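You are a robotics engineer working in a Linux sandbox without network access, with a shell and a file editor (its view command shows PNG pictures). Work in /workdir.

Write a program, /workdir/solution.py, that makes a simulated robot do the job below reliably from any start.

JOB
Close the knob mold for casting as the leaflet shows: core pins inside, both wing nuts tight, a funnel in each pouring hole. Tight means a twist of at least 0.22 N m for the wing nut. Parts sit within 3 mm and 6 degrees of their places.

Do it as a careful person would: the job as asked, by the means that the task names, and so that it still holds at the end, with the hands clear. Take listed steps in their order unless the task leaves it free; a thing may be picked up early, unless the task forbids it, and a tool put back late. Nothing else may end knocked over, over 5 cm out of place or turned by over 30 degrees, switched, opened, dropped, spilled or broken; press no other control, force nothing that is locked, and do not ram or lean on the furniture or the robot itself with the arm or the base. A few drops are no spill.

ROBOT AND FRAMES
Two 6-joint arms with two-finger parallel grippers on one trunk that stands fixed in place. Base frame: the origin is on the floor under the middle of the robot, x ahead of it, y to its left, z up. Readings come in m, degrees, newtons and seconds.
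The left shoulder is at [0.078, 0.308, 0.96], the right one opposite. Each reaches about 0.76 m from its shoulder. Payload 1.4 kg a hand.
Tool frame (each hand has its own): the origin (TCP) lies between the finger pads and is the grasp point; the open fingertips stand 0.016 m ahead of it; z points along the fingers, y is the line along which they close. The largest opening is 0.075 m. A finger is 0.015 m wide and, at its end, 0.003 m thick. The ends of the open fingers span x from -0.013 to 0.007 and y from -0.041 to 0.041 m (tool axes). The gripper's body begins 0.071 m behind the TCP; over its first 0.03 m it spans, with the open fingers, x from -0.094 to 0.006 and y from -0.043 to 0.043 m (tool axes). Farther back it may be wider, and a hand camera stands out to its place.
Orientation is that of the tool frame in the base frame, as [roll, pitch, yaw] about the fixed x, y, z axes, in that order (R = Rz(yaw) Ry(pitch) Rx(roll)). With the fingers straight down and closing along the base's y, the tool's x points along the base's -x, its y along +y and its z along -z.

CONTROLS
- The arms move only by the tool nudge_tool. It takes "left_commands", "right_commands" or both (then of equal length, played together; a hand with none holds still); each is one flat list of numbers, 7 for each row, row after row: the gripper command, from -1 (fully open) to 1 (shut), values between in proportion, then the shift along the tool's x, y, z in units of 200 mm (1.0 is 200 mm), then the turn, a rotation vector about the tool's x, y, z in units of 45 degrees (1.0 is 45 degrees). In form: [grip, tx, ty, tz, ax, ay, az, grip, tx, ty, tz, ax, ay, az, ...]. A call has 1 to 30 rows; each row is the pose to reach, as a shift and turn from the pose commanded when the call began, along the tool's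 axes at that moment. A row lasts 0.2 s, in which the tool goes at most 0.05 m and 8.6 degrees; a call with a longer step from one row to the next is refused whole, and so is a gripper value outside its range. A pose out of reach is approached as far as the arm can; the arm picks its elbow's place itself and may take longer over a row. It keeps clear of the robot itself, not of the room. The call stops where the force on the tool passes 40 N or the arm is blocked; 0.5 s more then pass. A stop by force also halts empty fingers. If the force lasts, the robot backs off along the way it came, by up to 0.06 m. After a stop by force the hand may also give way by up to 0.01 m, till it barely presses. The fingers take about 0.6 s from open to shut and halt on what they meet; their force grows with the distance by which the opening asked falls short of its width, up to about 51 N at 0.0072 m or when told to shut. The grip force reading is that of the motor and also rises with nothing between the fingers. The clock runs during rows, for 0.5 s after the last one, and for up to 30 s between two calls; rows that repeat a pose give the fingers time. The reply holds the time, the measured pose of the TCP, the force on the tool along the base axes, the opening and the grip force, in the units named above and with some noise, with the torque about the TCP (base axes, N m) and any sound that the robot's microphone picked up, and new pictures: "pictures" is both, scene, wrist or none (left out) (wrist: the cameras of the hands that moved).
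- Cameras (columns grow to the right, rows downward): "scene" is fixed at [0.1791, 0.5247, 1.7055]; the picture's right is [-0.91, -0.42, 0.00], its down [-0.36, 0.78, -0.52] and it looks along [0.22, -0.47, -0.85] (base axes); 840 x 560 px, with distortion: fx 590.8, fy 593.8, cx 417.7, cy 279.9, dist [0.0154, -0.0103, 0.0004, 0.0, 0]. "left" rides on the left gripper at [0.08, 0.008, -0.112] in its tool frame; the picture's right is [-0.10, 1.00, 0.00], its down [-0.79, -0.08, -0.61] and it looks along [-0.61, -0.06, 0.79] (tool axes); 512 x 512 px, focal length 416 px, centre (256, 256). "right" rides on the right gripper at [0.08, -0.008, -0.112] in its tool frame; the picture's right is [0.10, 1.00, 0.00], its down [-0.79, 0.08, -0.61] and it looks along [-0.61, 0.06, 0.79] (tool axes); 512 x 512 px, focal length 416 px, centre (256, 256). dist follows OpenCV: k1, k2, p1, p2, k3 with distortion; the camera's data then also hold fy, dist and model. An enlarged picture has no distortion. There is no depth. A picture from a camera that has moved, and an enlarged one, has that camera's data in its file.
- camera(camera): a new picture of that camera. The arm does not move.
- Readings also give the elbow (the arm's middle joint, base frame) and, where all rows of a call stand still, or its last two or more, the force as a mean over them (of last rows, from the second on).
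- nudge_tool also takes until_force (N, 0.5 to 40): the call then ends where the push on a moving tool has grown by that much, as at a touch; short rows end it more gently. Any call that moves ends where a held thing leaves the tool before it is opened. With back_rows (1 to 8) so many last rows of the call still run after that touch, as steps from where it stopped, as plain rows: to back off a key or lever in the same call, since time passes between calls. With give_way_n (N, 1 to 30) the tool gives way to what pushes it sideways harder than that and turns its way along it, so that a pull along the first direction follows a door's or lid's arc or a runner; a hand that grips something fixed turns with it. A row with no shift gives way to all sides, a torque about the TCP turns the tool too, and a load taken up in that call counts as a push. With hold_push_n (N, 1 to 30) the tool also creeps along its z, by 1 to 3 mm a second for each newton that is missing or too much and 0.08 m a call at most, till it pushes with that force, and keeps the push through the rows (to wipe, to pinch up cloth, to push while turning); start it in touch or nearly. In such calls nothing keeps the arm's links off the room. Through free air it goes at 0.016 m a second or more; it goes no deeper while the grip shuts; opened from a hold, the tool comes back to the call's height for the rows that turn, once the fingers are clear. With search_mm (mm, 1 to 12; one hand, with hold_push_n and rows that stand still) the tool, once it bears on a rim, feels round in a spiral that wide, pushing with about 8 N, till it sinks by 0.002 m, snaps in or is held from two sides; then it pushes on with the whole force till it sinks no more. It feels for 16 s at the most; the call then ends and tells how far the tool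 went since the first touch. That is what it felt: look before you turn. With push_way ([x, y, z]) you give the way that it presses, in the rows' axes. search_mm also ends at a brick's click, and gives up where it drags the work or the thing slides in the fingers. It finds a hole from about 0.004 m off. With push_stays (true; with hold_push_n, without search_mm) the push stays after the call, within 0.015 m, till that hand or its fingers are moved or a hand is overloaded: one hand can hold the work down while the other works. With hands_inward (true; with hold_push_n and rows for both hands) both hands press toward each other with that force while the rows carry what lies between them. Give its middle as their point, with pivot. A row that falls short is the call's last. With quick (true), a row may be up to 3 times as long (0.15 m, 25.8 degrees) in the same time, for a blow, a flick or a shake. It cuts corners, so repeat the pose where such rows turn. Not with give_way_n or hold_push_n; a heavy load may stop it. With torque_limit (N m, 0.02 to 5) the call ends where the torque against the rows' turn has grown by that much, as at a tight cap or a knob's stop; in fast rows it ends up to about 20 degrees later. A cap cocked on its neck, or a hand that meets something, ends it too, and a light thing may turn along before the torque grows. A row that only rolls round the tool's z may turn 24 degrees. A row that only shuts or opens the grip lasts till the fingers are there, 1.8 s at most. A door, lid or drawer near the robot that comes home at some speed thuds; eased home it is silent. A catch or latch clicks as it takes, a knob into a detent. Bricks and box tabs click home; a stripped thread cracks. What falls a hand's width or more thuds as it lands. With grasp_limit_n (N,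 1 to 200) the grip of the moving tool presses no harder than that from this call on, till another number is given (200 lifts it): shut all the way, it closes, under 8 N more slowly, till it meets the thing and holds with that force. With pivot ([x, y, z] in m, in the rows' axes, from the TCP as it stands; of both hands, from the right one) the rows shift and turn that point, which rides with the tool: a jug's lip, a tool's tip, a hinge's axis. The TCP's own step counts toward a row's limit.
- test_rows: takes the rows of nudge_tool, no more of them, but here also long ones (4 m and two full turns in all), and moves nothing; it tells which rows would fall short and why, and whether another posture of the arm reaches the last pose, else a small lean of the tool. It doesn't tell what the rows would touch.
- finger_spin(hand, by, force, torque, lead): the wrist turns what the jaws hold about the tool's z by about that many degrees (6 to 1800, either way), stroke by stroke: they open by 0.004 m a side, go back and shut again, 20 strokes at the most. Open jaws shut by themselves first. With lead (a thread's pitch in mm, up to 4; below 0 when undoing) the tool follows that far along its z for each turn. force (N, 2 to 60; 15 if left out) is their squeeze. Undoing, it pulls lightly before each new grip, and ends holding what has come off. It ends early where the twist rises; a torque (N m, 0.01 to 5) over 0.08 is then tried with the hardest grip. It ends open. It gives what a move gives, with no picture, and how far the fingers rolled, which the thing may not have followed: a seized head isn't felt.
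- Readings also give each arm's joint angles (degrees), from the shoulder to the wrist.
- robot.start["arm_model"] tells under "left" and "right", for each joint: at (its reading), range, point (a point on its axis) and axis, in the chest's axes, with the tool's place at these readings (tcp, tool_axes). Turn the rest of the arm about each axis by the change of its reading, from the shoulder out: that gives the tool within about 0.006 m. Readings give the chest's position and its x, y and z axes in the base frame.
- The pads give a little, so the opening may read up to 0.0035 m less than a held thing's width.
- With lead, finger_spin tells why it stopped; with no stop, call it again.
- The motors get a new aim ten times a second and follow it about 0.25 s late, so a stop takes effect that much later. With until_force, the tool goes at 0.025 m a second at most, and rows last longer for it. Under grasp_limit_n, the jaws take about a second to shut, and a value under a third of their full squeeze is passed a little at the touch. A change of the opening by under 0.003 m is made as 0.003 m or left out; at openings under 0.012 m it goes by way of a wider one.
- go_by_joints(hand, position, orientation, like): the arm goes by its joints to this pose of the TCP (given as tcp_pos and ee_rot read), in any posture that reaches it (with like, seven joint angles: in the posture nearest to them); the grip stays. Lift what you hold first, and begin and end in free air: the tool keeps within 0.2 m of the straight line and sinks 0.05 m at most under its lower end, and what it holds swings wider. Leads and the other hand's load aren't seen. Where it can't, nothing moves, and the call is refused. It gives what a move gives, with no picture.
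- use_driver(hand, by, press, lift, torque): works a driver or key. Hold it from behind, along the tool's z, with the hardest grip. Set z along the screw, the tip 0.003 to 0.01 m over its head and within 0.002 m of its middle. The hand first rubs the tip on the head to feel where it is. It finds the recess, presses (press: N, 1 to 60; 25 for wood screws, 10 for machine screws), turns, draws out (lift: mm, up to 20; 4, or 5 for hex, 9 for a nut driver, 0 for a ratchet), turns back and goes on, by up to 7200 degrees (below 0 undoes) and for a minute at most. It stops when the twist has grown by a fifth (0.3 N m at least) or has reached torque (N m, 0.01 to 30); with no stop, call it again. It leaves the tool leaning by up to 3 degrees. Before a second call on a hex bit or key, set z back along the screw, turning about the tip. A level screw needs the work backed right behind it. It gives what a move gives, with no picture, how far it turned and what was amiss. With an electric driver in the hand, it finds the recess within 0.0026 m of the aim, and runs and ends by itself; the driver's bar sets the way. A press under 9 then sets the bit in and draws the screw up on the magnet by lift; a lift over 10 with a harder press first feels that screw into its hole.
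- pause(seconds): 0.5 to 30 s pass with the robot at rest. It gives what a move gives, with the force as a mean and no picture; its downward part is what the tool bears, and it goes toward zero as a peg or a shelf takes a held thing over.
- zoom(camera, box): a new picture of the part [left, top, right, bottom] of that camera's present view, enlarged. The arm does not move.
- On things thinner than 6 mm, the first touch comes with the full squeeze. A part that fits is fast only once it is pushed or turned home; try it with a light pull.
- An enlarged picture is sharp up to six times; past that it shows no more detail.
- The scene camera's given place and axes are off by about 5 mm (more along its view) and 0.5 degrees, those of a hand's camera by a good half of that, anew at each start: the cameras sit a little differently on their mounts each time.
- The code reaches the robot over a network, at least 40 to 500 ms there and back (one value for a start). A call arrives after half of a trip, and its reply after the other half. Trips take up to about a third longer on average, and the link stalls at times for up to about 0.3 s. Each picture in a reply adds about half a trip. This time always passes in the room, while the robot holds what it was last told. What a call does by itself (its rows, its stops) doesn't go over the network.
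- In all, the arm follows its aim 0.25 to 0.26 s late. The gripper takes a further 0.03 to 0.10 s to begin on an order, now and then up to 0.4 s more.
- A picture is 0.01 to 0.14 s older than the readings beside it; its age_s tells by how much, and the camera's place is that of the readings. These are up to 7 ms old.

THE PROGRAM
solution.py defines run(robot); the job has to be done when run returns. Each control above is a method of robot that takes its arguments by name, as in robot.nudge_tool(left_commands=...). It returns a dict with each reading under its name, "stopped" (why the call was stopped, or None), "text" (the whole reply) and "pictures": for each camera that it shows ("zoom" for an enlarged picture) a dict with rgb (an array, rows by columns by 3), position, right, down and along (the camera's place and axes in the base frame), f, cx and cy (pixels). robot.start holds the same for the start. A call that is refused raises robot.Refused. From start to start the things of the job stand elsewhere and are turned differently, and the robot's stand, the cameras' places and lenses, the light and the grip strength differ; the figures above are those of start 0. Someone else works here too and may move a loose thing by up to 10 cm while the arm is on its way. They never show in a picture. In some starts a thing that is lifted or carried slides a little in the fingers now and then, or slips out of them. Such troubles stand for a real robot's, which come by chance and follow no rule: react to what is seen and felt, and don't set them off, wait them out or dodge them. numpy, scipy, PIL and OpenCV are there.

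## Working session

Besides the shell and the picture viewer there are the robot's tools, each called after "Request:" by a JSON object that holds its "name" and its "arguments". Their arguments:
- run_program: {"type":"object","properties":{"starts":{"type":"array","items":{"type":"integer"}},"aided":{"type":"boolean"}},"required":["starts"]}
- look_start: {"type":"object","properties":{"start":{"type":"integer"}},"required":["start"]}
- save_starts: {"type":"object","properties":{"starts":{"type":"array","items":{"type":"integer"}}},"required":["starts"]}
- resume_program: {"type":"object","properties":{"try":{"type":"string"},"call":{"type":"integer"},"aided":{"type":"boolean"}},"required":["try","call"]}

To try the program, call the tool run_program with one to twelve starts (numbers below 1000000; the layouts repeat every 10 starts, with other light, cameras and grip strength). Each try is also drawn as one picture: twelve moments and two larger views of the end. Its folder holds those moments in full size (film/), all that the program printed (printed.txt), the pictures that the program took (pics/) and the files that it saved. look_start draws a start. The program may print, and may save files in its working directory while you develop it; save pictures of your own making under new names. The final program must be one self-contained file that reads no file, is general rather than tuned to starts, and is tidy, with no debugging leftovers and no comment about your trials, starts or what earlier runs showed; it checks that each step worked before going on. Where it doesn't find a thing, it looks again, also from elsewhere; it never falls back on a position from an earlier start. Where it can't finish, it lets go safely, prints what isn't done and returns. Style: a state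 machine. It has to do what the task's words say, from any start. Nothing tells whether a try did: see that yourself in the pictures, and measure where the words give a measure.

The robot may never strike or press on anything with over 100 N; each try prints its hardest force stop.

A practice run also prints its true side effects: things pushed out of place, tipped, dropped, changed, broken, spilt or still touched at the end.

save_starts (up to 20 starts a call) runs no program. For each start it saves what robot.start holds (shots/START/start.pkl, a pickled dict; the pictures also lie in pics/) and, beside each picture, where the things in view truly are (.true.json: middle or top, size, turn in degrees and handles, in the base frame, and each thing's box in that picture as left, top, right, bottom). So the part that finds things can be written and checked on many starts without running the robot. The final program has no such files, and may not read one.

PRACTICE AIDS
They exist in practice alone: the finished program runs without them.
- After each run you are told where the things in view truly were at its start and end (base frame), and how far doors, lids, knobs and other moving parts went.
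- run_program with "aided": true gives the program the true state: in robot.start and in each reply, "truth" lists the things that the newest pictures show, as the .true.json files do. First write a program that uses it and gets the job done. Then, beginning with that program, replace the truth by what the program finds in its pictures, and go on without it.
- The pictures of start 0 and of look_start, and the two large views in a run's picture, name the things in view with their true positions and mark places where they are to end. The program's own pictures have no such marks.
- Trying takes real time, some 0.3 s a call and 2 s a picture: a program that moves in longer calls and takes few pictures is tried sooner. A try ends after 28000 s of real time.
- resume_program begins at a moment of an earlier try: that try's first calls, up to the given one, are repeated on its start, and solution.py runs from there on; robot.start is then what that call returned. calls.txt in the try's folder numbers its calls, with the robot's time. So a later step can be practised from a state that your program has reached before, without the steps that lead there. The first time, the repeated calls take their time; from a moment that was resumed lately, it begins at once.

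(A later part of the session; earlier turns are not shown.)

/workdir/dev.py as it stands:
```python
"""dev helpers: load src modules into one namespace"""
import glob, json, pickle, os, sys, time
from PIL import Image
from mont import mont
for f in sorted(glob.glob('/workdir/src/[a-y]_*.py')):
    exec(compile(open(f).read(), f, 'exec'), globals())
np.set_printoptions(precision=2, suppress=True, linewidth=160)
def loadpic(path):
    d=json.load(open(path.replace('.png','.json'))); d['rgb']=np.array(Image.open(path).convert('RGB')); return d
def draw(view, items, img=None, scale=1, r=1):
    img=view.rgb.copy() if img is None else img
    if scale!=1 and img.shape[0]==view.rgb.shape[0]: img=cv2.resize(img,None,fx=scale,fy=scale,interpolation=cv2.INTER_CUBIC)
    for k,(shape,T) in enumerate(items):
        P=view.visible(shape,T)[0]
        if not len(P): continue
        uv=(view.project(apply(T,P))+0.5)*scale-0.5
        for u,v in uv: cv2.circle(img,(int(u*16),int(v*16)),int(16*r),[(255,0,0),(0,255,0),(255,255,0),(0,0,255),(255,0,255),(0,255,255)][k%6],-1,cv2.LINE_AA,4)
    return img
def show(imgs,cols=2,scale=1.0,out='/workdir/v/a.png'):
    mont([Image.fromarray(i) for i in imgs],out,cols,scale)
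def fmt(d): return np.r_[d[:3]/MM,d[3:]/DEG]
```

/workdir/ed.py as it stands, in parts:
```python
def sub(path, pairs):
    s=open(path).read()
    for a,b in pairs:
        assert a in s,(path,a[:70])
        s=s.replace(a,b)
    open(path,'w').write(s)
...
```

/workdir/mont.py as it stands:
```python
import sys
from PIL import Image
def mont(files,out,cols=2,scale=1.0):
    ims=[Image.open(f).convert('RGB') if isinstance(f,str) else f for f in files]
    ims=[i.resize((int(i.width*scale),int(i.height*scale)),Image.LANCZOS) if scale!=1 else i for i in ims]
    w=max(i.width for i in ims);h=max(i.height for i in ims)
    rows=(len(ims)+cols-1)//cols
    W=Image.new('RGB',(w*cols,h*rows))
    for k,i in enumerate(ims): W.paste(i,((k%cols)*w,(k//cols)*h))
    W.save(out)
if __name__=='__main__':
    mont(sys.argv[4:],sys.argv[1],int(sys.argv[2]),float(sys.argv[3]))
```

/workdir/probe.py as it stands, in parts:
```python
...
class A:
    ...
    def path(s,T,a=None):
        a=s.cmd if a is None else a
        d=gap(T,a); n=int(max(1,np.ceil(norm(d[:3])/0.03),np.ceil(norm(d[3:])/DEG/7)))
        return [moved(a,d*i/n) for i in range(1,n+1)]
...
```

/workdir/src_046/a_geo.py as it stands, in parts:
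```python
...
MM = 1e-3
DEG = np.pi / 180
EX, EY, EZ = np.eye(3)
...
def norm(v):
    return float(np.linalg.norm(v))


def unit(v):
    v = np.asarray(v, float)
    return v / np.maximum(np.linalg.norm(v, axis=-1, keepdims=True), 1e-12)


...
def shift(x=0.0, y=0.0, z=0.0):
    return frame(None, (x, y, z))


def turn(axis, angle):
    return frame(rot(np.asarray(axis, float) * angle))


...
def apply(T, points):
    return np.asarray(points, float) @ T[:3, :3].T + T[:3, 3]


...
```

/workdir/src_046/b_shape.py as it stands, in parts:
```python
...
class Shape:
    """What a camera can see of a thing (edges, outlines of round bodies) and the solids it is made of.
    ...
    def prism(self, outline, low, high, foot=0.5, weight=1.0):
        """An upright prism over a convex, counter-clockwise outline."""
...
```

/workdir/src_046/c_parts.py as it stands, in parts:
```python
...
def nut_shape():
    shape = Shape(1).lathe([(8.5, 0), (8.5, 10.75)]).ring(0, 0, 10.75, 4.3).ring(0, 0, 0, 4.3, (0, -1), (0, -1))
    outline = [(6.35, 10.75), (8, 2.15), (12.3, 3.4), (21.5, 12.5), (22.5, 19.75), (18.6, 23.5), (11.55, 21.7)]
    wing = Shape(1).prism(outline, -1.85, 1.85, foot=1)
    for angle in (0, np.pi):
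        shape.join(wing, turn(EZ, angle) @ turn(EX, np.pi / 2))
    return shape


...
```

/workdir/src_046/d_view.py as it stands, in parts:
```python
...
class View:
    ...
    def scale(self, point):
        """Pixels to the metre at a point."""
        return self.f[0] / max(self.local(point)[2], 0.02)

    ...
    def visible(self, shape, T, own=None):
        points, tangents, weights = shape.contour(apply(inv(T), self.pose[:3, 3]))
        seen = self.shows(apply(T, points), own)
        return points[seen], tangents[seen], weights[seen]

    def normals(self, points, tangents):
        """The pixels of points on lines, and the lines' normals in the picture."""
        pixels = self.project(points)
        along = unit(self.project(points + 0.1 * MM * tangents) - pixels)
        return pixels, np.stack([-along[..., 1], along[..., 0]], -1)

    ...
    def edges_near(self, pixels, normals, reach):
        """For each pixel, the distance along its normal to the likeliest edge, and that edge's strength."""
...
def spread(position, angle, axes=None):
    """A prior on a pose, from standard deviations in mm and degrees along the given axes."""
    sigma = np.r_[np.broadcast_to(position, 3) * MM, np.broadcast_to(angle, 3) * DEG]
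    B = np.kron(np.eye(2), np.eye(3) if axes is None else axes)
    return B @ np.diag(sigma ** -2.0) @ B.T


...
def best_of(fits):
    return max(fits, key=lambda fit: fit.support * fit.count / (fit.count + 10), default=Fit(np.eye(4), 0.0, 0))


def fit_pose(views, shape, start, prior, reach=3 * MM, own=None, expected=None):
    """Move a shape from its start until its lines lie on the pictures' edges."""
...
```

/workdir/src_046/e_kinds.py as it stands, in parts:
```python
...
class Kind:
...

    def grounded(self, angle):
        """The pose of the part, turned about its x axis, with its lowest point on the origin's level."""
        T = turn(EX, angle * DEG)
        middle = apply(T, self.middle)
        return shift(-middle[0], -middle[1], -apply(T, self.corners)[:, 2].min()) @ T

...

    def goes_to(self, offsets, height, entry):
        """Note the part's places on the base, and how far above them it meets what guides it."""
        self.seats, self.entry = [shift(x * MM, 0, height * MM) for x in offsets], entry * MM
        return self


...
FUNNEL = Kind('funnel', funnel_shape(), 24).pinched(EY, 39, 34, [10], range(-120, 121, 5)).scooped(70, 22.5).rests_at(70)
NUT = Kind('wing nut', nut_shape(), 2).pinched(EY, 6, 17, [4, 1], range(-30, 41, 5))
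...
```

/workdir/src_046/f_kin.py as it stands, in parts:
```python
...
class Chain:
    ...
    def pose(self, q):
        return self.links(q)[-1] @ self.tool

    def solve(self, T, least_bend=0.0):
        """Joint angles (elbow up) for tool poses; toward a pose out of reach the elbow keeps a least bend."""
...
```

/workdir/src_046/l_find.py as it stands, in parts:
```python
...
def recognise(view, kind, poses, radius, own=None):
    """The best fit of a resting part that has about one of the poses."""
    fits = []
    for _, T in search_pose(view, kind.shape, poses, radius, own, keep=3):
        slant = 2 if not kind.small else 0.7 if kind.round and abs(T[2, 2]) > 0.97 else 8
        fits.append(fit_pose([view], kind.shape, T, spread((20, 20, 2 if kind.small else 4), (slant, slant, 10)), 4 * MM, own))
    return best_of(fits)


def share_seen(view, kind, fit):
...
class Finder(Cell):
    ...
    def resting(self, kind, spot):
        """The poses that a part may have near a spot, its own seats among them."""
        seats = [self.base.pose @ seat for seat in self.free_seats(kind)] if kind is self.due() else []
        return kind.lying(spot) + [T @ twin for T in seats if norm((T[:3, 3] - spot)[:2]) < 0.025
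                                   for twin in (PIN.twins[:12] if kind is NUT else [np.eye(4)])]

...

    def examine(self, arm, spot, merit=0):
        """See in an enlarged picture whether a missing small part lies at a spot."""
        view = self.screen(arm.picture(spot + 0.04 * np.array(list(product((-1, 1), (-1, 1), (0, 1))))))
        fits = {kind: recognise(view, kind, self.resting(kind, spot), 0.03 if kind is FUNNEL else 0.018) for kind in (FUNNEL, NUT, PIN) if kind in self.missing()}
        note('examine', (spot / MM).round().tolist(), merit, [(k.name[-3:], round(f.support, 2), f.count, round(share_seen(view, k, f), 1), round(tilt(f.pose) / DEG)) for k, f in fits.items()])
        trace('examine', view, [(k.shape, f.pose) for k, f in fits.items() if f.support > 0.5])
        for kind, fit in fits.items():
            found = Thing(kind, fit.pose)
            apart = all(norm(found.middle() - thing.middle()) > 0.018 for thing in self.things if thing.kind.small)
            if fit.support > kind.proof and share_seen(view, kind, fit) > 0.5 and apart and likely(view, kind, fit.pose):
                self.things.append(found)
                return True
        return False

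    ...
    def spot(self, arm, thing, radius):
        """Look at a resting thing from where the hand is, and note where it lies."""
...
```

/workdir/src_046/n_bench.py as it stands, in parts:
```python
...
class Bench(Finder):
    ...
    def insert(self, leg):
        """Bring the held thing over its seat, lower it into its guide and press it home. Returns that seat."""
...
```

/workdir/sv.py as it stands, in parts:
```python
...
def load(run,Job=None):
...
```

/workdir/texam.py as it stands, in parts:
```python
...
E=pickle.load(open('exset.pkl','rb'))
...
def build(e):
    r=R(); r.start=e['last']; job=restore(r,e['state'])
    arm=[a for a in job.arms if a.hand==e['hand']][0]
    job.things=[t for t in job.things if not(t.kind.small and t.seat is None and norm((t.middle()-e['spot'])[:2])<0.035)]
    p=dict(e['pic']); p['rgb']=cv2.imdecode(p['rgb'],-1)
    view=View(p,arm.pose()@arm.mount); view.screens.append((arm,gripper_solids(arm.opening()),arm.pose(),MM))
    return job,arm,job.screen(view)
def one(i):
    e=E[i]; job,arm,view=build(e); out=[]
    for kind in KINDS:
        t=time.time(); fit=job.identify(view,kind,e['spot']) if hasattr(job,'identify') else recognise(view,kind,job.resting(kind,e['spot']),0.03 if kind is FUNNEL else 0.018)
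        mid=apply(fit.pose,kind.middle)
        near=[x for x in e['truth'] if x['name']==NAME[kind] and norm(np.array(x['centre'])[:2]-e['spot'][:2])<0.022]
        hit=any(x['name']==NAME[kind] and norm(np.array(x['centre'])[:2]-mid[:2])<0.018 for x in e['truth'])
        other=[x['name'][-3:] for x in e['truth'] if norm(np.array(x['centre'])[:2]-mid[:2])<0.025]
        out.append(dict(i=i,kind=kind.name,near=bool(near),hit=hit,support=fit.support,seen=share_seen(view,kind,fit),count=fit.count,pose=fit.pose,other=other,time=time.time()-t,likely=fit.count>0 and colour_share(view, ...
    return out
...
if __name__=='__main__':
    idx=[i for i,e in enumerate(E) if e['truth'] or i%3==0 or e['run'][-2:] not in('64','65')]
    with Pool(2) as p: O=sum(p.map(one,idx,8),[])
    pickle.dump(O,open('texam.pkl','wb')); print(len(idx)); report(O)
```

View /workdir/v/a.png

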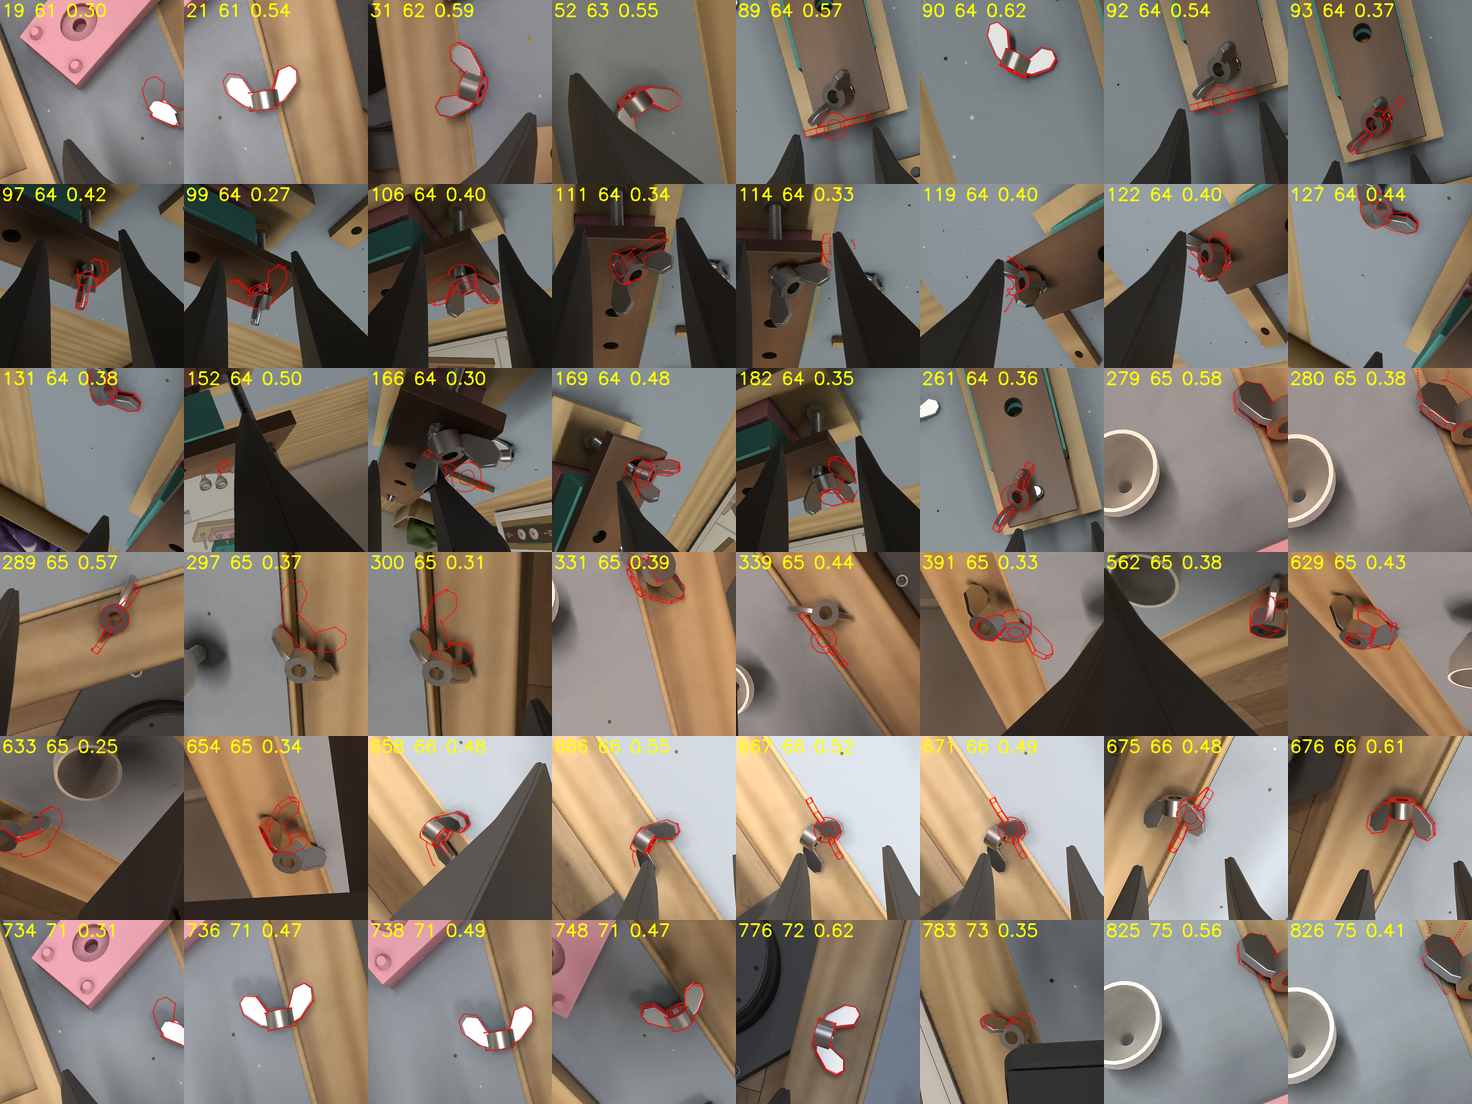

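```bash
cd /workdir && cat > t.py <<'EOF'
import sys; sys.argv=sys.argv[:1]
from texam import *
from dev import draw,show
O={x['i']:x for x in pickle.load(open('texam.pkl','rb')) if x['kind']==NUT.name}
ims=[]
for i in (736,31,676,748,776,90):
    x=O[i]; job,arm,view=build(E[i])
    points,tangents,weights=view.visible(NUT.shape,x['pose']); W=apply(x['pose'],points)
    px,nm=view.normals(W,tangents@x['pose'][:3,:3].T); miss,st=view.edges_near(px,nm,2.5)
    ok=(np.abs(miss)<1.3)&(st>2.4)
    c=px.mean(0).astype(int); a=np.clip(c-125,0,262); im=cv2.resize(view.rgb[a[1]:a[1]+250,a[0]:a[0]+250],None,fx=2,fy=2,interpolation=cv2.INTER_CUBIC)
    for p,o in zip(px,ok): cv2.circle(im,tuple((((p-a+0.5)*2-0.5)*16).astype(int).tolist()),22,(0,255,0) if o else (255,0,0),-1,cv2.LINE_AA,4)
    ims.append(im); print(i,view.scale(W[0])/1000)
show(ims,3,1)
EOF
python3 t.py
```

```text
736 4.602786711318685
31 4.579537207263047
676 4.455118593514208
748 3.9931142806228324
776 4.4692960004977405
90 4.229033407630459
```

View /workdir/v/a.png

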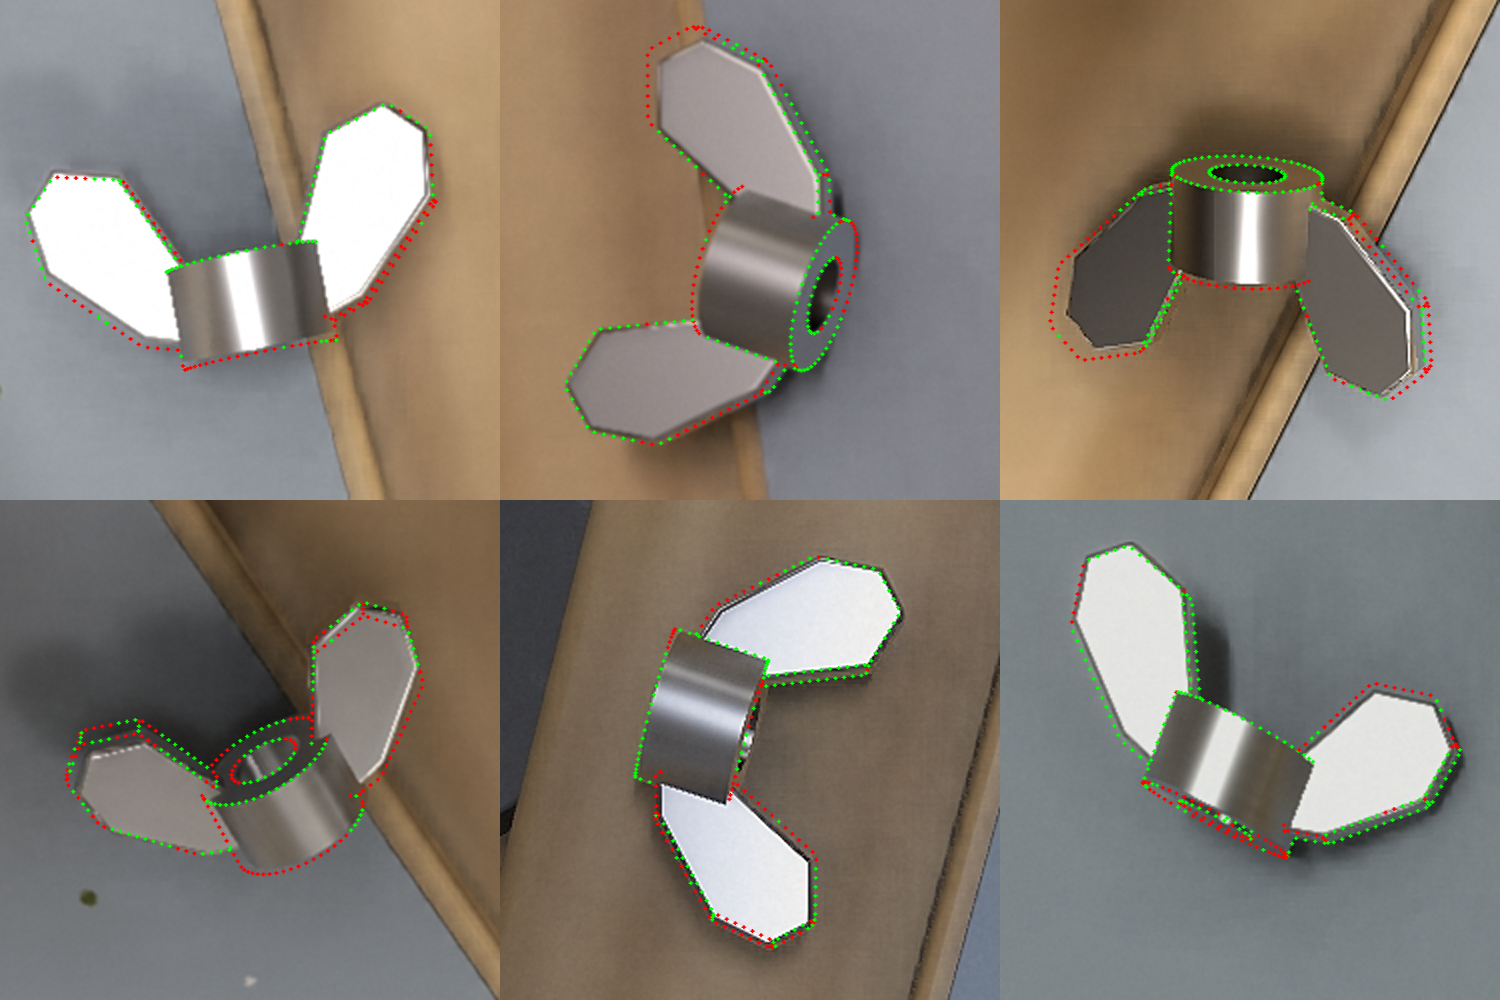

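```bash
cd /workdir && cat > t.py <<'EOF'
import numpy as np
o=np.array([(6.35, 10.75), (8, 2.15), (12.3, 3.4), (21.5, 12.5), (22.5, 19.75), (18.6, 23.5), (11.55, 21.7)])
s=np.roll(o,-1,0)-o; n=np.c_[s[:,1],-s[:,0]]; n/=np.linalg.norm(n,axis=1)[:,None]
out=[]
for i in range(7):
    A=np.array([n[i],n[i-1]]); out.append(np.linalg.solve(A,A@o[i]-0.2).round(2).tolist())
print(out)
EOF
python3 t.py; python3 - <<'EOF'
import sys; sys.path.insert(0,'/workdir')
from ed import *
sub('/workdir/src/c_parts.py',[("""    outline = [(6.35, 10.75), (8, 2.15), (12.3, 3.4), (21.5, 12.5), (22.5, 19.75), (18.6, 23.5), (11.55, 21.7)]
    wing = Shape(1).prism(outline, -1.85, 1.85, foot=1)""","""    outline = [(6.55, 10.7), (8.15, 2.4), (12.2, 3.6), (21.3, 12.6), (22.3, 19.7), (18.55, 23.3), (11.7, 21.5)]
    wing = Shape(1).prism(outline, -1.7, 1.7, foot=1)""")])
sub('/workdir/src/e_kinds.py',[("""    def goes_to(self""","""    def tumbled(self, spot):
        \"\"\"Poses of all sorts, for a small part that leans on something at a spot.\"\"\"
        poses = []
        for slant in np.linspace(0, 180, 10):
            rolls = 1 if self.round else max(1, round(8 * np.sin(slant * DEG)))
            for roll, yaw in product(np.arange(rolls) * np.pi / rolls, np.arange(18) * np.pi / 9):
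                poses.append(shift(*spot) @ turn(EZ, yaw) @ self.grounded(slant, roll))
        return poses

    def goes_to(self"""),
("""    def grounded(self, angle):
        \"\"\"The pose of the part, turned about its x axis, with its lowest point on the origin's level.\"\"\"
        T = turn(EX, angle * DEG)
""","""    def grounded(self, slant, roll=0.0):
        \"\"\"The pose of the part, slanted about the x axis, with its lowest point on the origin's level.\"\"\"
        T = turn(EX, slant * DEG) @ turn(EZ, roll)
""")])
sub('/workdir/src/l_find.py',[("""    return best_of(fits)

""","""    fit = best_of(fits)
    for _ in range(2):
        if kind.small and 0.3 < fit.support < 0.85:
            ray = unit(apply(fit.pose, kind.middle) - view.pose[:3, 3])
            fit = best_of([fit, *(fit_pose([view], kind.shape, shift(*(ray * deeper)) @ fit.pose, spread(4, 8), 1.5 * MM, own)
                                  for deeper in (-7 * MM, 0, 7 * MM))])
    return fit

"""),
("""    def examine(self, arm""","""    def identify(self, view, kind, spot):
        radius = 0.03 if kind is FUNNEL else 0.018
        fit = recognise(view, kind, self.resting(kind, spot), radius)
        return fit if fit.support > 0.75 else best_of([fit, recognise(view, kind, kind.tumbled(spot), radius)])

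    def examine(self, arm""")])
sub('/workdir/texam.py',[("idx=[i for i,e in enumerate(E) if e['truth'] or i%3==0 or e['run'][-2:] not in('64','65')]","idx=pickle.load(open('exkeep.pkl','rb'))"),("<0.018 for x in e['truth'])","<0.026 for x in e['truth'])"),("map(one,idx,8)","map(one,idx,2)")])
EOF
./mk.sh main.py && time python3 texam.py
```

```text
[[6.56, 10.72], [8.16, 2.4], [12.2, 3.58], [21.31, 12.59], [22.29, 19.68], [18.54, 23.28], [11.69, 21.53]]
Still running in the background as job /tmp/bash_jobs.1000/ba1896215732 (pid 10102).
```

```bash
cd /workdir && sed -n '/^\[31[0-9] /,/^\[43[0-9] /p' runs/046_start71/log.txt | grep -v "colour\|>> CHOOSE\|>> TAKE" | cut -c1-200 | head -70
```

```text
[311 619s] hover [0.4 -0.3 8. 0.3 -0. 0. ]
[312 622s] down [0.2 -1.5 2. 0. -0.3 -0. ] [-3.5, 1.2, 0.7]
[313 622s] seen [0.1 -1.1 2.2 0.3 -0.2 -0.1]
[314 624s] seat [0.6 0.7 -0.5 0.3 -0. 0.4] [-3.3, 1.7, 0.7]
[319 630s] PLACED teal mold half 1 0.989 234 [0.6 0.2 -0.7 0.4 -0.2 0.2]
[323 646s] mold 0.847 355 [-0.1 1.7 -1.8 0.1 -0.1 0.3]
[323 646s] PLACED teal mold half 2 0.99 472 [0.3 -0.1 -0.2 -0. -0.1 0.2]
[323 646s] >> PUSH
[325 685s] push clamp plate right [648.0, -149.0, 764.0] [-46.8 -27. 0. 0. 0. 0. ] 40
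[326 685s] spot clamp plate 0.98 99 [2.1 1.8 3.6 0.4 0.2 0.1]
[331 693s] >> SEARCH
[333 696s] block clamp plate 1 0.704
[333 696s] found [(' nut', 389, 96, 746, 90), ('nnel', 553, -279, 774, 0), ('nnel', 374, -293, 763, 0), (' nut', 414, -229, 756, 90), ('late', 639, -152, 765, 0)]
[333 696s] >> PUSH
[335 734s] push clamp plate right [639.0, -152.0, 765.0] [-28. -7.5 0. 0. 0. 0. ] 32
[336 734s] spot clamp plate 0.925 107 [1.2 2. 3.1 -1.2 -1.3 0.3]
[342 742s] >> SEARCH
[344 745s] block clamp plate 0.964 0.796
[344 745s] found [(' nut', 389, 96, 746, 90), ('nnel', 553, -279, 774, 0), ('nnel', 374, -293, 763, 0), (' nut', 414, -229, 756, 90), ('late', 630, -153, 766, 0)]
[344 745s] plan funnel right 10.1 False w 0.034 lean put 35 part tilt 70
[346 758s] spot funnel 0.946 282 [-0.5 -1.7 -0.4 0.1 0.1 -0. ]
[346 758s] approach [-0.4 -1.7 -0.4 0.1 0.1 -0. ] lean 35
[350 764s] closed 0.0342 58.9 [0.9 0.4 0.3 0.2 0.2 0.1]
[352 765s] load 0.911 259 4.29 [0. -6.7 -3. 12.1 0.3 -0.5]
[352 765s] >> RELAY
[356 779s] relay 0 [0.8 1. 1.3 -0. 0. 0. ] [-3.7, -2.8, 1.9]
[360 782s] spot funnel 0.864 296 [-1. -1. 0. 0.5 0.8 3.1]
[360 782s] plan clamp plate right 28.8 False w 0.05 lean put 49 part tilt 0
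[362 790s] spot clamp plate 0.948 134 [5.2 0.9 0.5 0.4 -0.7 -0.1]
[362 790s] approach [5.2 0.9 0.5 0.4 -0.7 -0.1] lean 49.3
[366 795s] closed 0.0493 58.7 [-0.5 -0.2 -4.2 0.4 0.4 0. ]
[368 796s] load 0.896 115 94.5 [0.8 6.8 -1.7 11.4 -0.1 10. ]
[368 796s] >> RELAY
[371 803s] relay 1 [4.1 2.5 12.6 1.2 -1.1 -0.1] [-7.9, -0.9, 6.1]
[375 806s] spot clamp plate 0.474 154 [10.7 21.3 0.6 1.6 -0.6 1.4]
[375 806s] >> SEARCH
[377 814s] block clamp plate 0.996 1
[377 814s] found [(' nut', 389, 96, 746, 90), ('nnel', 434, -128, 765, 69), ('nnel', 374, -293, 763, 0), (' nut', 414, -229, 756, 90), ('late', 569, -167, 773, 4)]
[377 814s] plan clamp plate right 4.28 True w 0.05 lean put 35.6 part tilt 0.206
[379 823s] spot clamp plate 1 179 [-1.2 3.3 -1.5 0.2 0. 0.5]
[379 823s] approach [-1.2 3.3 -1.5 0.2 0. 0.5] lean 31.9
[383 829s] closed 0.0494 59.3 [0.6 1.2 1.2 0. 0. 0.2]
[385 831s] load 0.947 207 1.73 [-0.8 0. -0.3 0.5 -0.2 -0.5]
[385 831s] >> INSERT
[388 837s] mold 0.967 61 [-0.6 0.4 0.9 0.2 -0.1 0.2]
[388 837s] SETBACK INSERT the clamp plate has turned in the fingers
[388 837s] >> RECOVER
[392 845s] relay 0 [1.2 -0.2 -1.1 0. -0.3 -0. ] [-1.1, 0.7, 1.7]
[396 848s] spot clamp plate 0.967 182 [1.3 0.7 5.7 -0.3 3.8 -0.2]
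[396 848s] >> AUDIT
[400 855s] PLACED teal mold half 1 0.995 215 [-0.1 0. -0.2 0. -0.1 -0.1]
[404 871s] PLACED teal mold half 2 0.986 451 [0. -0.2 0. -0.4 -0.1 -0.1]
[404 871s] plan clamp plate right 5.8 True w 0.05 lean put 29.4 part tilt 0.0855
[408 886s] spot clamp plate 0.986 213 [-1.7 1.7 -0.5 0.2 2.1 0.2]
[408 886s] approach [-1.5 1.7 -0.6 0.2 2.1 0.2] lean 26.1
[412 891s] closed 0.0497 59.2 [1.8 -0.4 -0.3 0.1 -0.4 0.1]
[413 893s] <nudge_tool> {} stopped in row 3 (right hand): the held thing left the tool; the commanded pose is now the measured one
[413 893s] SETBACK TAKE the clamp plate slipped out of the fingers
[413 893s] >> RECOVER
[415 895s] >> SEARCH
[417 902s] block clamp plate 0.68 0.718
[417 902s] block clamp plate 0.654 0.746
[417 902s] block clamp plate 0.736 0.631
[417 902s] block clamp plate 0.736 0.631
[417 902s] block clamp plate 0.689 0.726
[417 902s] block clamp plate 0.577 0.54
[422 920s] block clamp plate 0.643 0.968
[422 920s] block clamp plate 0.652 0.968
[422 920s] block clamp plate 0.652 0.968
[435 959s] block clamp plate 0.833 0.13
```

```bash
cd /workdir && sed -n '/^\[17[0-9] /,/^\[30[0-9] /p' runs/046_start75/log.txt | grep -v "colour\|>> CHOOSE\|>> TAKE" | cut -c1-170 | head -70
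```

```text
[173 393s] PLACED core pin 1 0.963 98 [-0.4 -0.2 0.3 0.1 0.9 -0. ]
[173 393s] plan teal mold half left 1.23 True w 0.056 lean put 27.6 part tilt 0.637
[176 404s] spot teal mold half 1 212 [-0. 1.6 1.2 0.4 0.8 0.2]
[176 404s] approach [0.2 1.5 1.2 0.4 0.8 0.2] lean 27.1
[180 409s] closed 0.0533 52.7 [1.6 1.9 0.2 0.3 -0.1 -0. ]
[182 411s] load 0.91 227 0.919 [-0.4 -0.3 -0.9 0. -0.2 -0.2]
[182 411s] >> INSERT
[185 419s] mold 0.973 213 [-1.3 -1.6 -1.7 0.1 -0. 0.1]
[188 424s] hover [2. -0.9 9.5 -0.4 -0.4 0.4]
[190 428s] hover [-1.1 0.5 6.5 -0. 0. -0.2]
[192 431s] hover [-0.4 0.4 8. 0.1 0.1 0.1]
[193 434s] down [1.4 -0.2 3.7 -0.2 -0.3 -0.1] [4.0, -0.5, 4.1]
[194 434s] seen [1.4 0.6 4.2 0.3 -0.3 -0.3]
[196 437s] hover [-0.2 -0.4 7.6 -0.3 -0.1 0.1]
[197 440s] down [-0.3 -0.1 0.4 -0.1 0.3 0. ] [-2.1, 1.0, -0.1]
[198 442s] seat [-0. -0.7 -0.6 -0.1 0.2 0.1] [1.7, 0.1, 3.5]
[203 448s] PLACED teal mold half 1 0.98 234 [0.1 0.2 -0.5 0.2 -0.1 -0.1]
[207 464s] PLACED teal mold half 2 0.97 446 [-0.1 0. -0.2 0.1 -0. -0.1]
[207 464s] >> PUSH
[208 497s] push clamp plate right [633.0, -150.0, 763.0] [-46.8 -27. 0. 0. 0. 0. ] 40
[209 497s] spot clamp plate 0.811 74 [0.4 2.5 3.6 -0.8 -0.8 -0.1]
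[215 507s] >> SEARCH
[217 510s] block clamp plate 0.928 0.833
[217 510s] found [('nnel', 433, 37, 773, 0), (' nut', 356, 31, 743, 109), ('nnel', 392, -240, 774, 0), (' nut', 424, -128, 763, 91), ('late', 620, -155, 763, 0)]
[217 510s] >> PUSH
[218 542s] push clamp plate right [620.0, -155.0, 763.0] [-46.8 -27. 0. 0. 0. 0. ] 32
[219 542s] spot clamp plate 0.876 97 [0.1 -1.4 2.8 0.3 -0.9 -0.7]
[224 551s] >> SEARCH
[226 553s] block clamp plate 0.691 0.654
[226 553s] block clamp plate 0.919 0.75
[226 553s] found [('nnel', 433, 37, 773, 0), (' nut', 356, 31, 743, 109), ('nnel', 392, -240, 774, 0), (' nut', 424, -128, 763, 91), ('late', 608, -163, 765, 0)]
[226 553s] plan clamp plate right 5.28 True w 0.05 lean put 29.6 part tilt 0.23
[228 559s] spot clamp plate 0.951 183 [0.5 -0.7 0.5 -0.2 -0.2 -0.2]
[228 559s] approach [0.5 -0.6 0.5 -0.2 -0.2 -0.2] lean 29.2
[231 563s] short [0.7 1.8 4.2 -0.1 -0.1 0.2]
[231 563s] SETBACK TAKE the fingers did not get to the clamp plate
[231 563s] >> RECOVER
[232 565s] plan clamp plate right 6.83 True w 0.05 lean put 23.4 part tilt 0.23
[234 566s] spot clamp plate 0.961 203 [0.2 -0.4 0.8 -0. -0.2 -0.1]
[234 566s] approach [0.2 -0.4 0.8 -0. -0.2 -0.1] lean 23.1
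[238 572s] closed 0.0497 52.8 [0.6 -0.7 2.2 -0.1 0.2 -0.2]
[240 574s] load 0.858 242 0.946 [-0.4 0.5 1.2 -0.4 -0.1 -0.2]
[240 574s] >> INSERT
[243 580s] mold 0.935 121 [-1. 0.4 1.3 -0.4 0.3 -0.2]
[246 585s] mold 1 42 [1.4 0. -0.1 0. 0. 0.2]
[246 585s] hover [-0.1 -1.5 21.3 0. 0.1 -0.2]
[248 588s] mold 1 42 [-0.4 -0. 0. 0. -0. 0.1]
[248 588s] hover [-0.5 -0.7 23.3 -0.2 0.4 -0.1]
[249 591s] down [0.3 1.7 17.7 0.2 -0.4 0.1] [0.5, -0.2, 0.5]
[250 591s] mold 1 42 [0.2 0. -0. -0. 0. -0. ]
[250 591s] seen [0. 1.6 17.7 0.2 -0.3 0.1]
[252 594s] mold 1 43 [0.2 0. -0. 0. 0. 0. ]
[252 594s] hover [0.1 -0.6 22.9 -0.2 -0.1 -0.2]
[253 598s] down [0.6 1.2 19.3 0.2 -0.1 -0.4] [1.8, 0.4, 3.5]
[254 598s] load 0.907 239 0.678 [-0.1 -0. -0.2 0.1 -0.5 0. ]
[254 598s] mold 1 43 [-0.3 -0. 0. 0. -0. 0.1]
[254 598s] seen [1. 1.2 19.5 0.7 -0.2 -0.4]
[256 601s] mold 1 43 [0.6 0. -0. -0. 0. -0. ]
[256 601s] hover [-0.2 0.8 27.8 0. -0.3 -0.1]
[257 604s] down [-0.9 -0.4 19.5 0.1 -0.2 0.1] [5.0, 4.3, 6.5]
[258 604s] load 0.903 239 0.526 [-0.1 0. -0.1 0.1 -0.4 0. ]
[258 604s] mold 1 41 [-0.2 -0. 0. 0. -0. 0. ]
[258 604s] seen [-0.7 -0.4 19.7 0.5 -0.3 0.1]
[260 607s] mold 1 43 [0.3 0. -0. -0. 0. -0. ]
[260 607s] hover [0.1 0.4 27.5 0.1 -0.1 -0.2]
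[261 610s] down [2. 0.7 19.8 0.3 -0.4 0. ] [0.1, 0.0, 4.9]
[262 610s] mold 1 43 [-0.4 -0. 0. 0. -0. 0.1]
[262 610s] seen [2.4 0.7 19.8 0.4 -0.3 -0. ]
[266 616s] mold 0.948 89 [-1.3 -0. 0.1 -0.1 -0.3 -0.3]
[269 622s] mold 1 41 [1.4 0. -0.1 0. 0. 0.3]
```

```bash
cd /workdir && sed -n '/^\[269 /,/^\[30[0-9] /p' runs/046_start75/log.txt | grep -v "colour\|>> CHOOSE\|>> TAKE" | cut -c1-150 | head -30; cat /tmp/bash_jobs.1000/ba1896215732/stdout; python3 mont.py v/a.png 4 0.7 runs/046_start75/t0243*look.jpg runs/046_start75/t0254*look.jpg runs/046_start75/t028[0-4]*placed.jpg runs/046_start71/t0368*.jpg runs/046_start71/t0375*.jpg runs/046_start71/t0408*spot.jpg runs/046_start71/t0422*.jpg
```

```text
[269 622s] mold 1 41 [1.4 0. -0.1 0. 0. 0.3]
[269 622s] hover [-2.6 -0.4 22.3 -0.1 0.2 -0. ]
[271 625s] mold 1 42 [-0.1 -0. 0. -0. -0. -0.1]
[271 625s] hover [0.1 -0.5 23.9 -0.2 0.3 -0. ]
[272 628s] down [-0.1 0.8 13.8 0.1 0. -0.1] [0.7, -0.9, 0.3]
[273 629s] seat [0.5 1.6 6.8 -0. -0.1 0. ] [1.3, 0.9, 3.3]
[278 636s] PLACED clamp plate 1 0.933 195 [-0.6 -0.8 1.4 -0.9 0.9 -0.1]
[282 652s] mold 0.868 322 [-1.2 -1.8 -2.7 -0.6 0.2 -0.3]
[282 652s] PLACED clamp plate 2 0.932 383 [0. -1.5 0.3 -3.5 0. -0. ]
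[284 659s] PLACED clamp plate 3 0.902 674 [0.1 -1.7 -1.2 1.9 0.2 -0. ]
[284 659s] SETBACK INSERT the clamp plate does not sit right
[284 659s] >> RECOVER
[284 659s] plan clamp plate left 2.78 True w 0.05 lean put 26.9 part tilt 1.65
[286 665s] spot clamp plate 0.882 169 [2.7 4. 2.3 0.5 0. 0.2]
[286 665s] approach [2.7 4. 2.3 0.5 0. 0.2] lean 26.6
[289 669s] short [-2.6 1.3 -4. 0.2 0.7 -0. ]
[289 669s] SETBACK TAKE the fingers did not get to the clamp plate
[289 669s] >> RECOVER
[290 670s] plan clamp plate left 4.17 True w 0.05 lean put 26.9 part tilt 1.65
[292 672s] spot clamp plate 0.984 189 [-0.1 -3.1 -1.7 -0.8 -0.6 0.1]
[292 672s] approach [-0.1 -3. -1.7 -0.8 -0.6 0.1] lean 27.4
[296 678s] closed 0.049 53.5 [-1.5 0.5 -1.1 -0. 0.3 0.1]
[298 680s] load 0.949 235 2.98 [1.6 -0.2 1.2 -0.7 -0. 0.3]
[298 680s] >> INSERT
[301 685s] mold 1 134 [-1.2 -1.9 -2.1 -0.4 1.2 0.2]
[[6.56, 10.72], [8.16, 2.4], [12.2, 3.58], [21.31, 12.59], [22.29, 19.68], [18.54, 23.28], [11.69, 21.53]]
```

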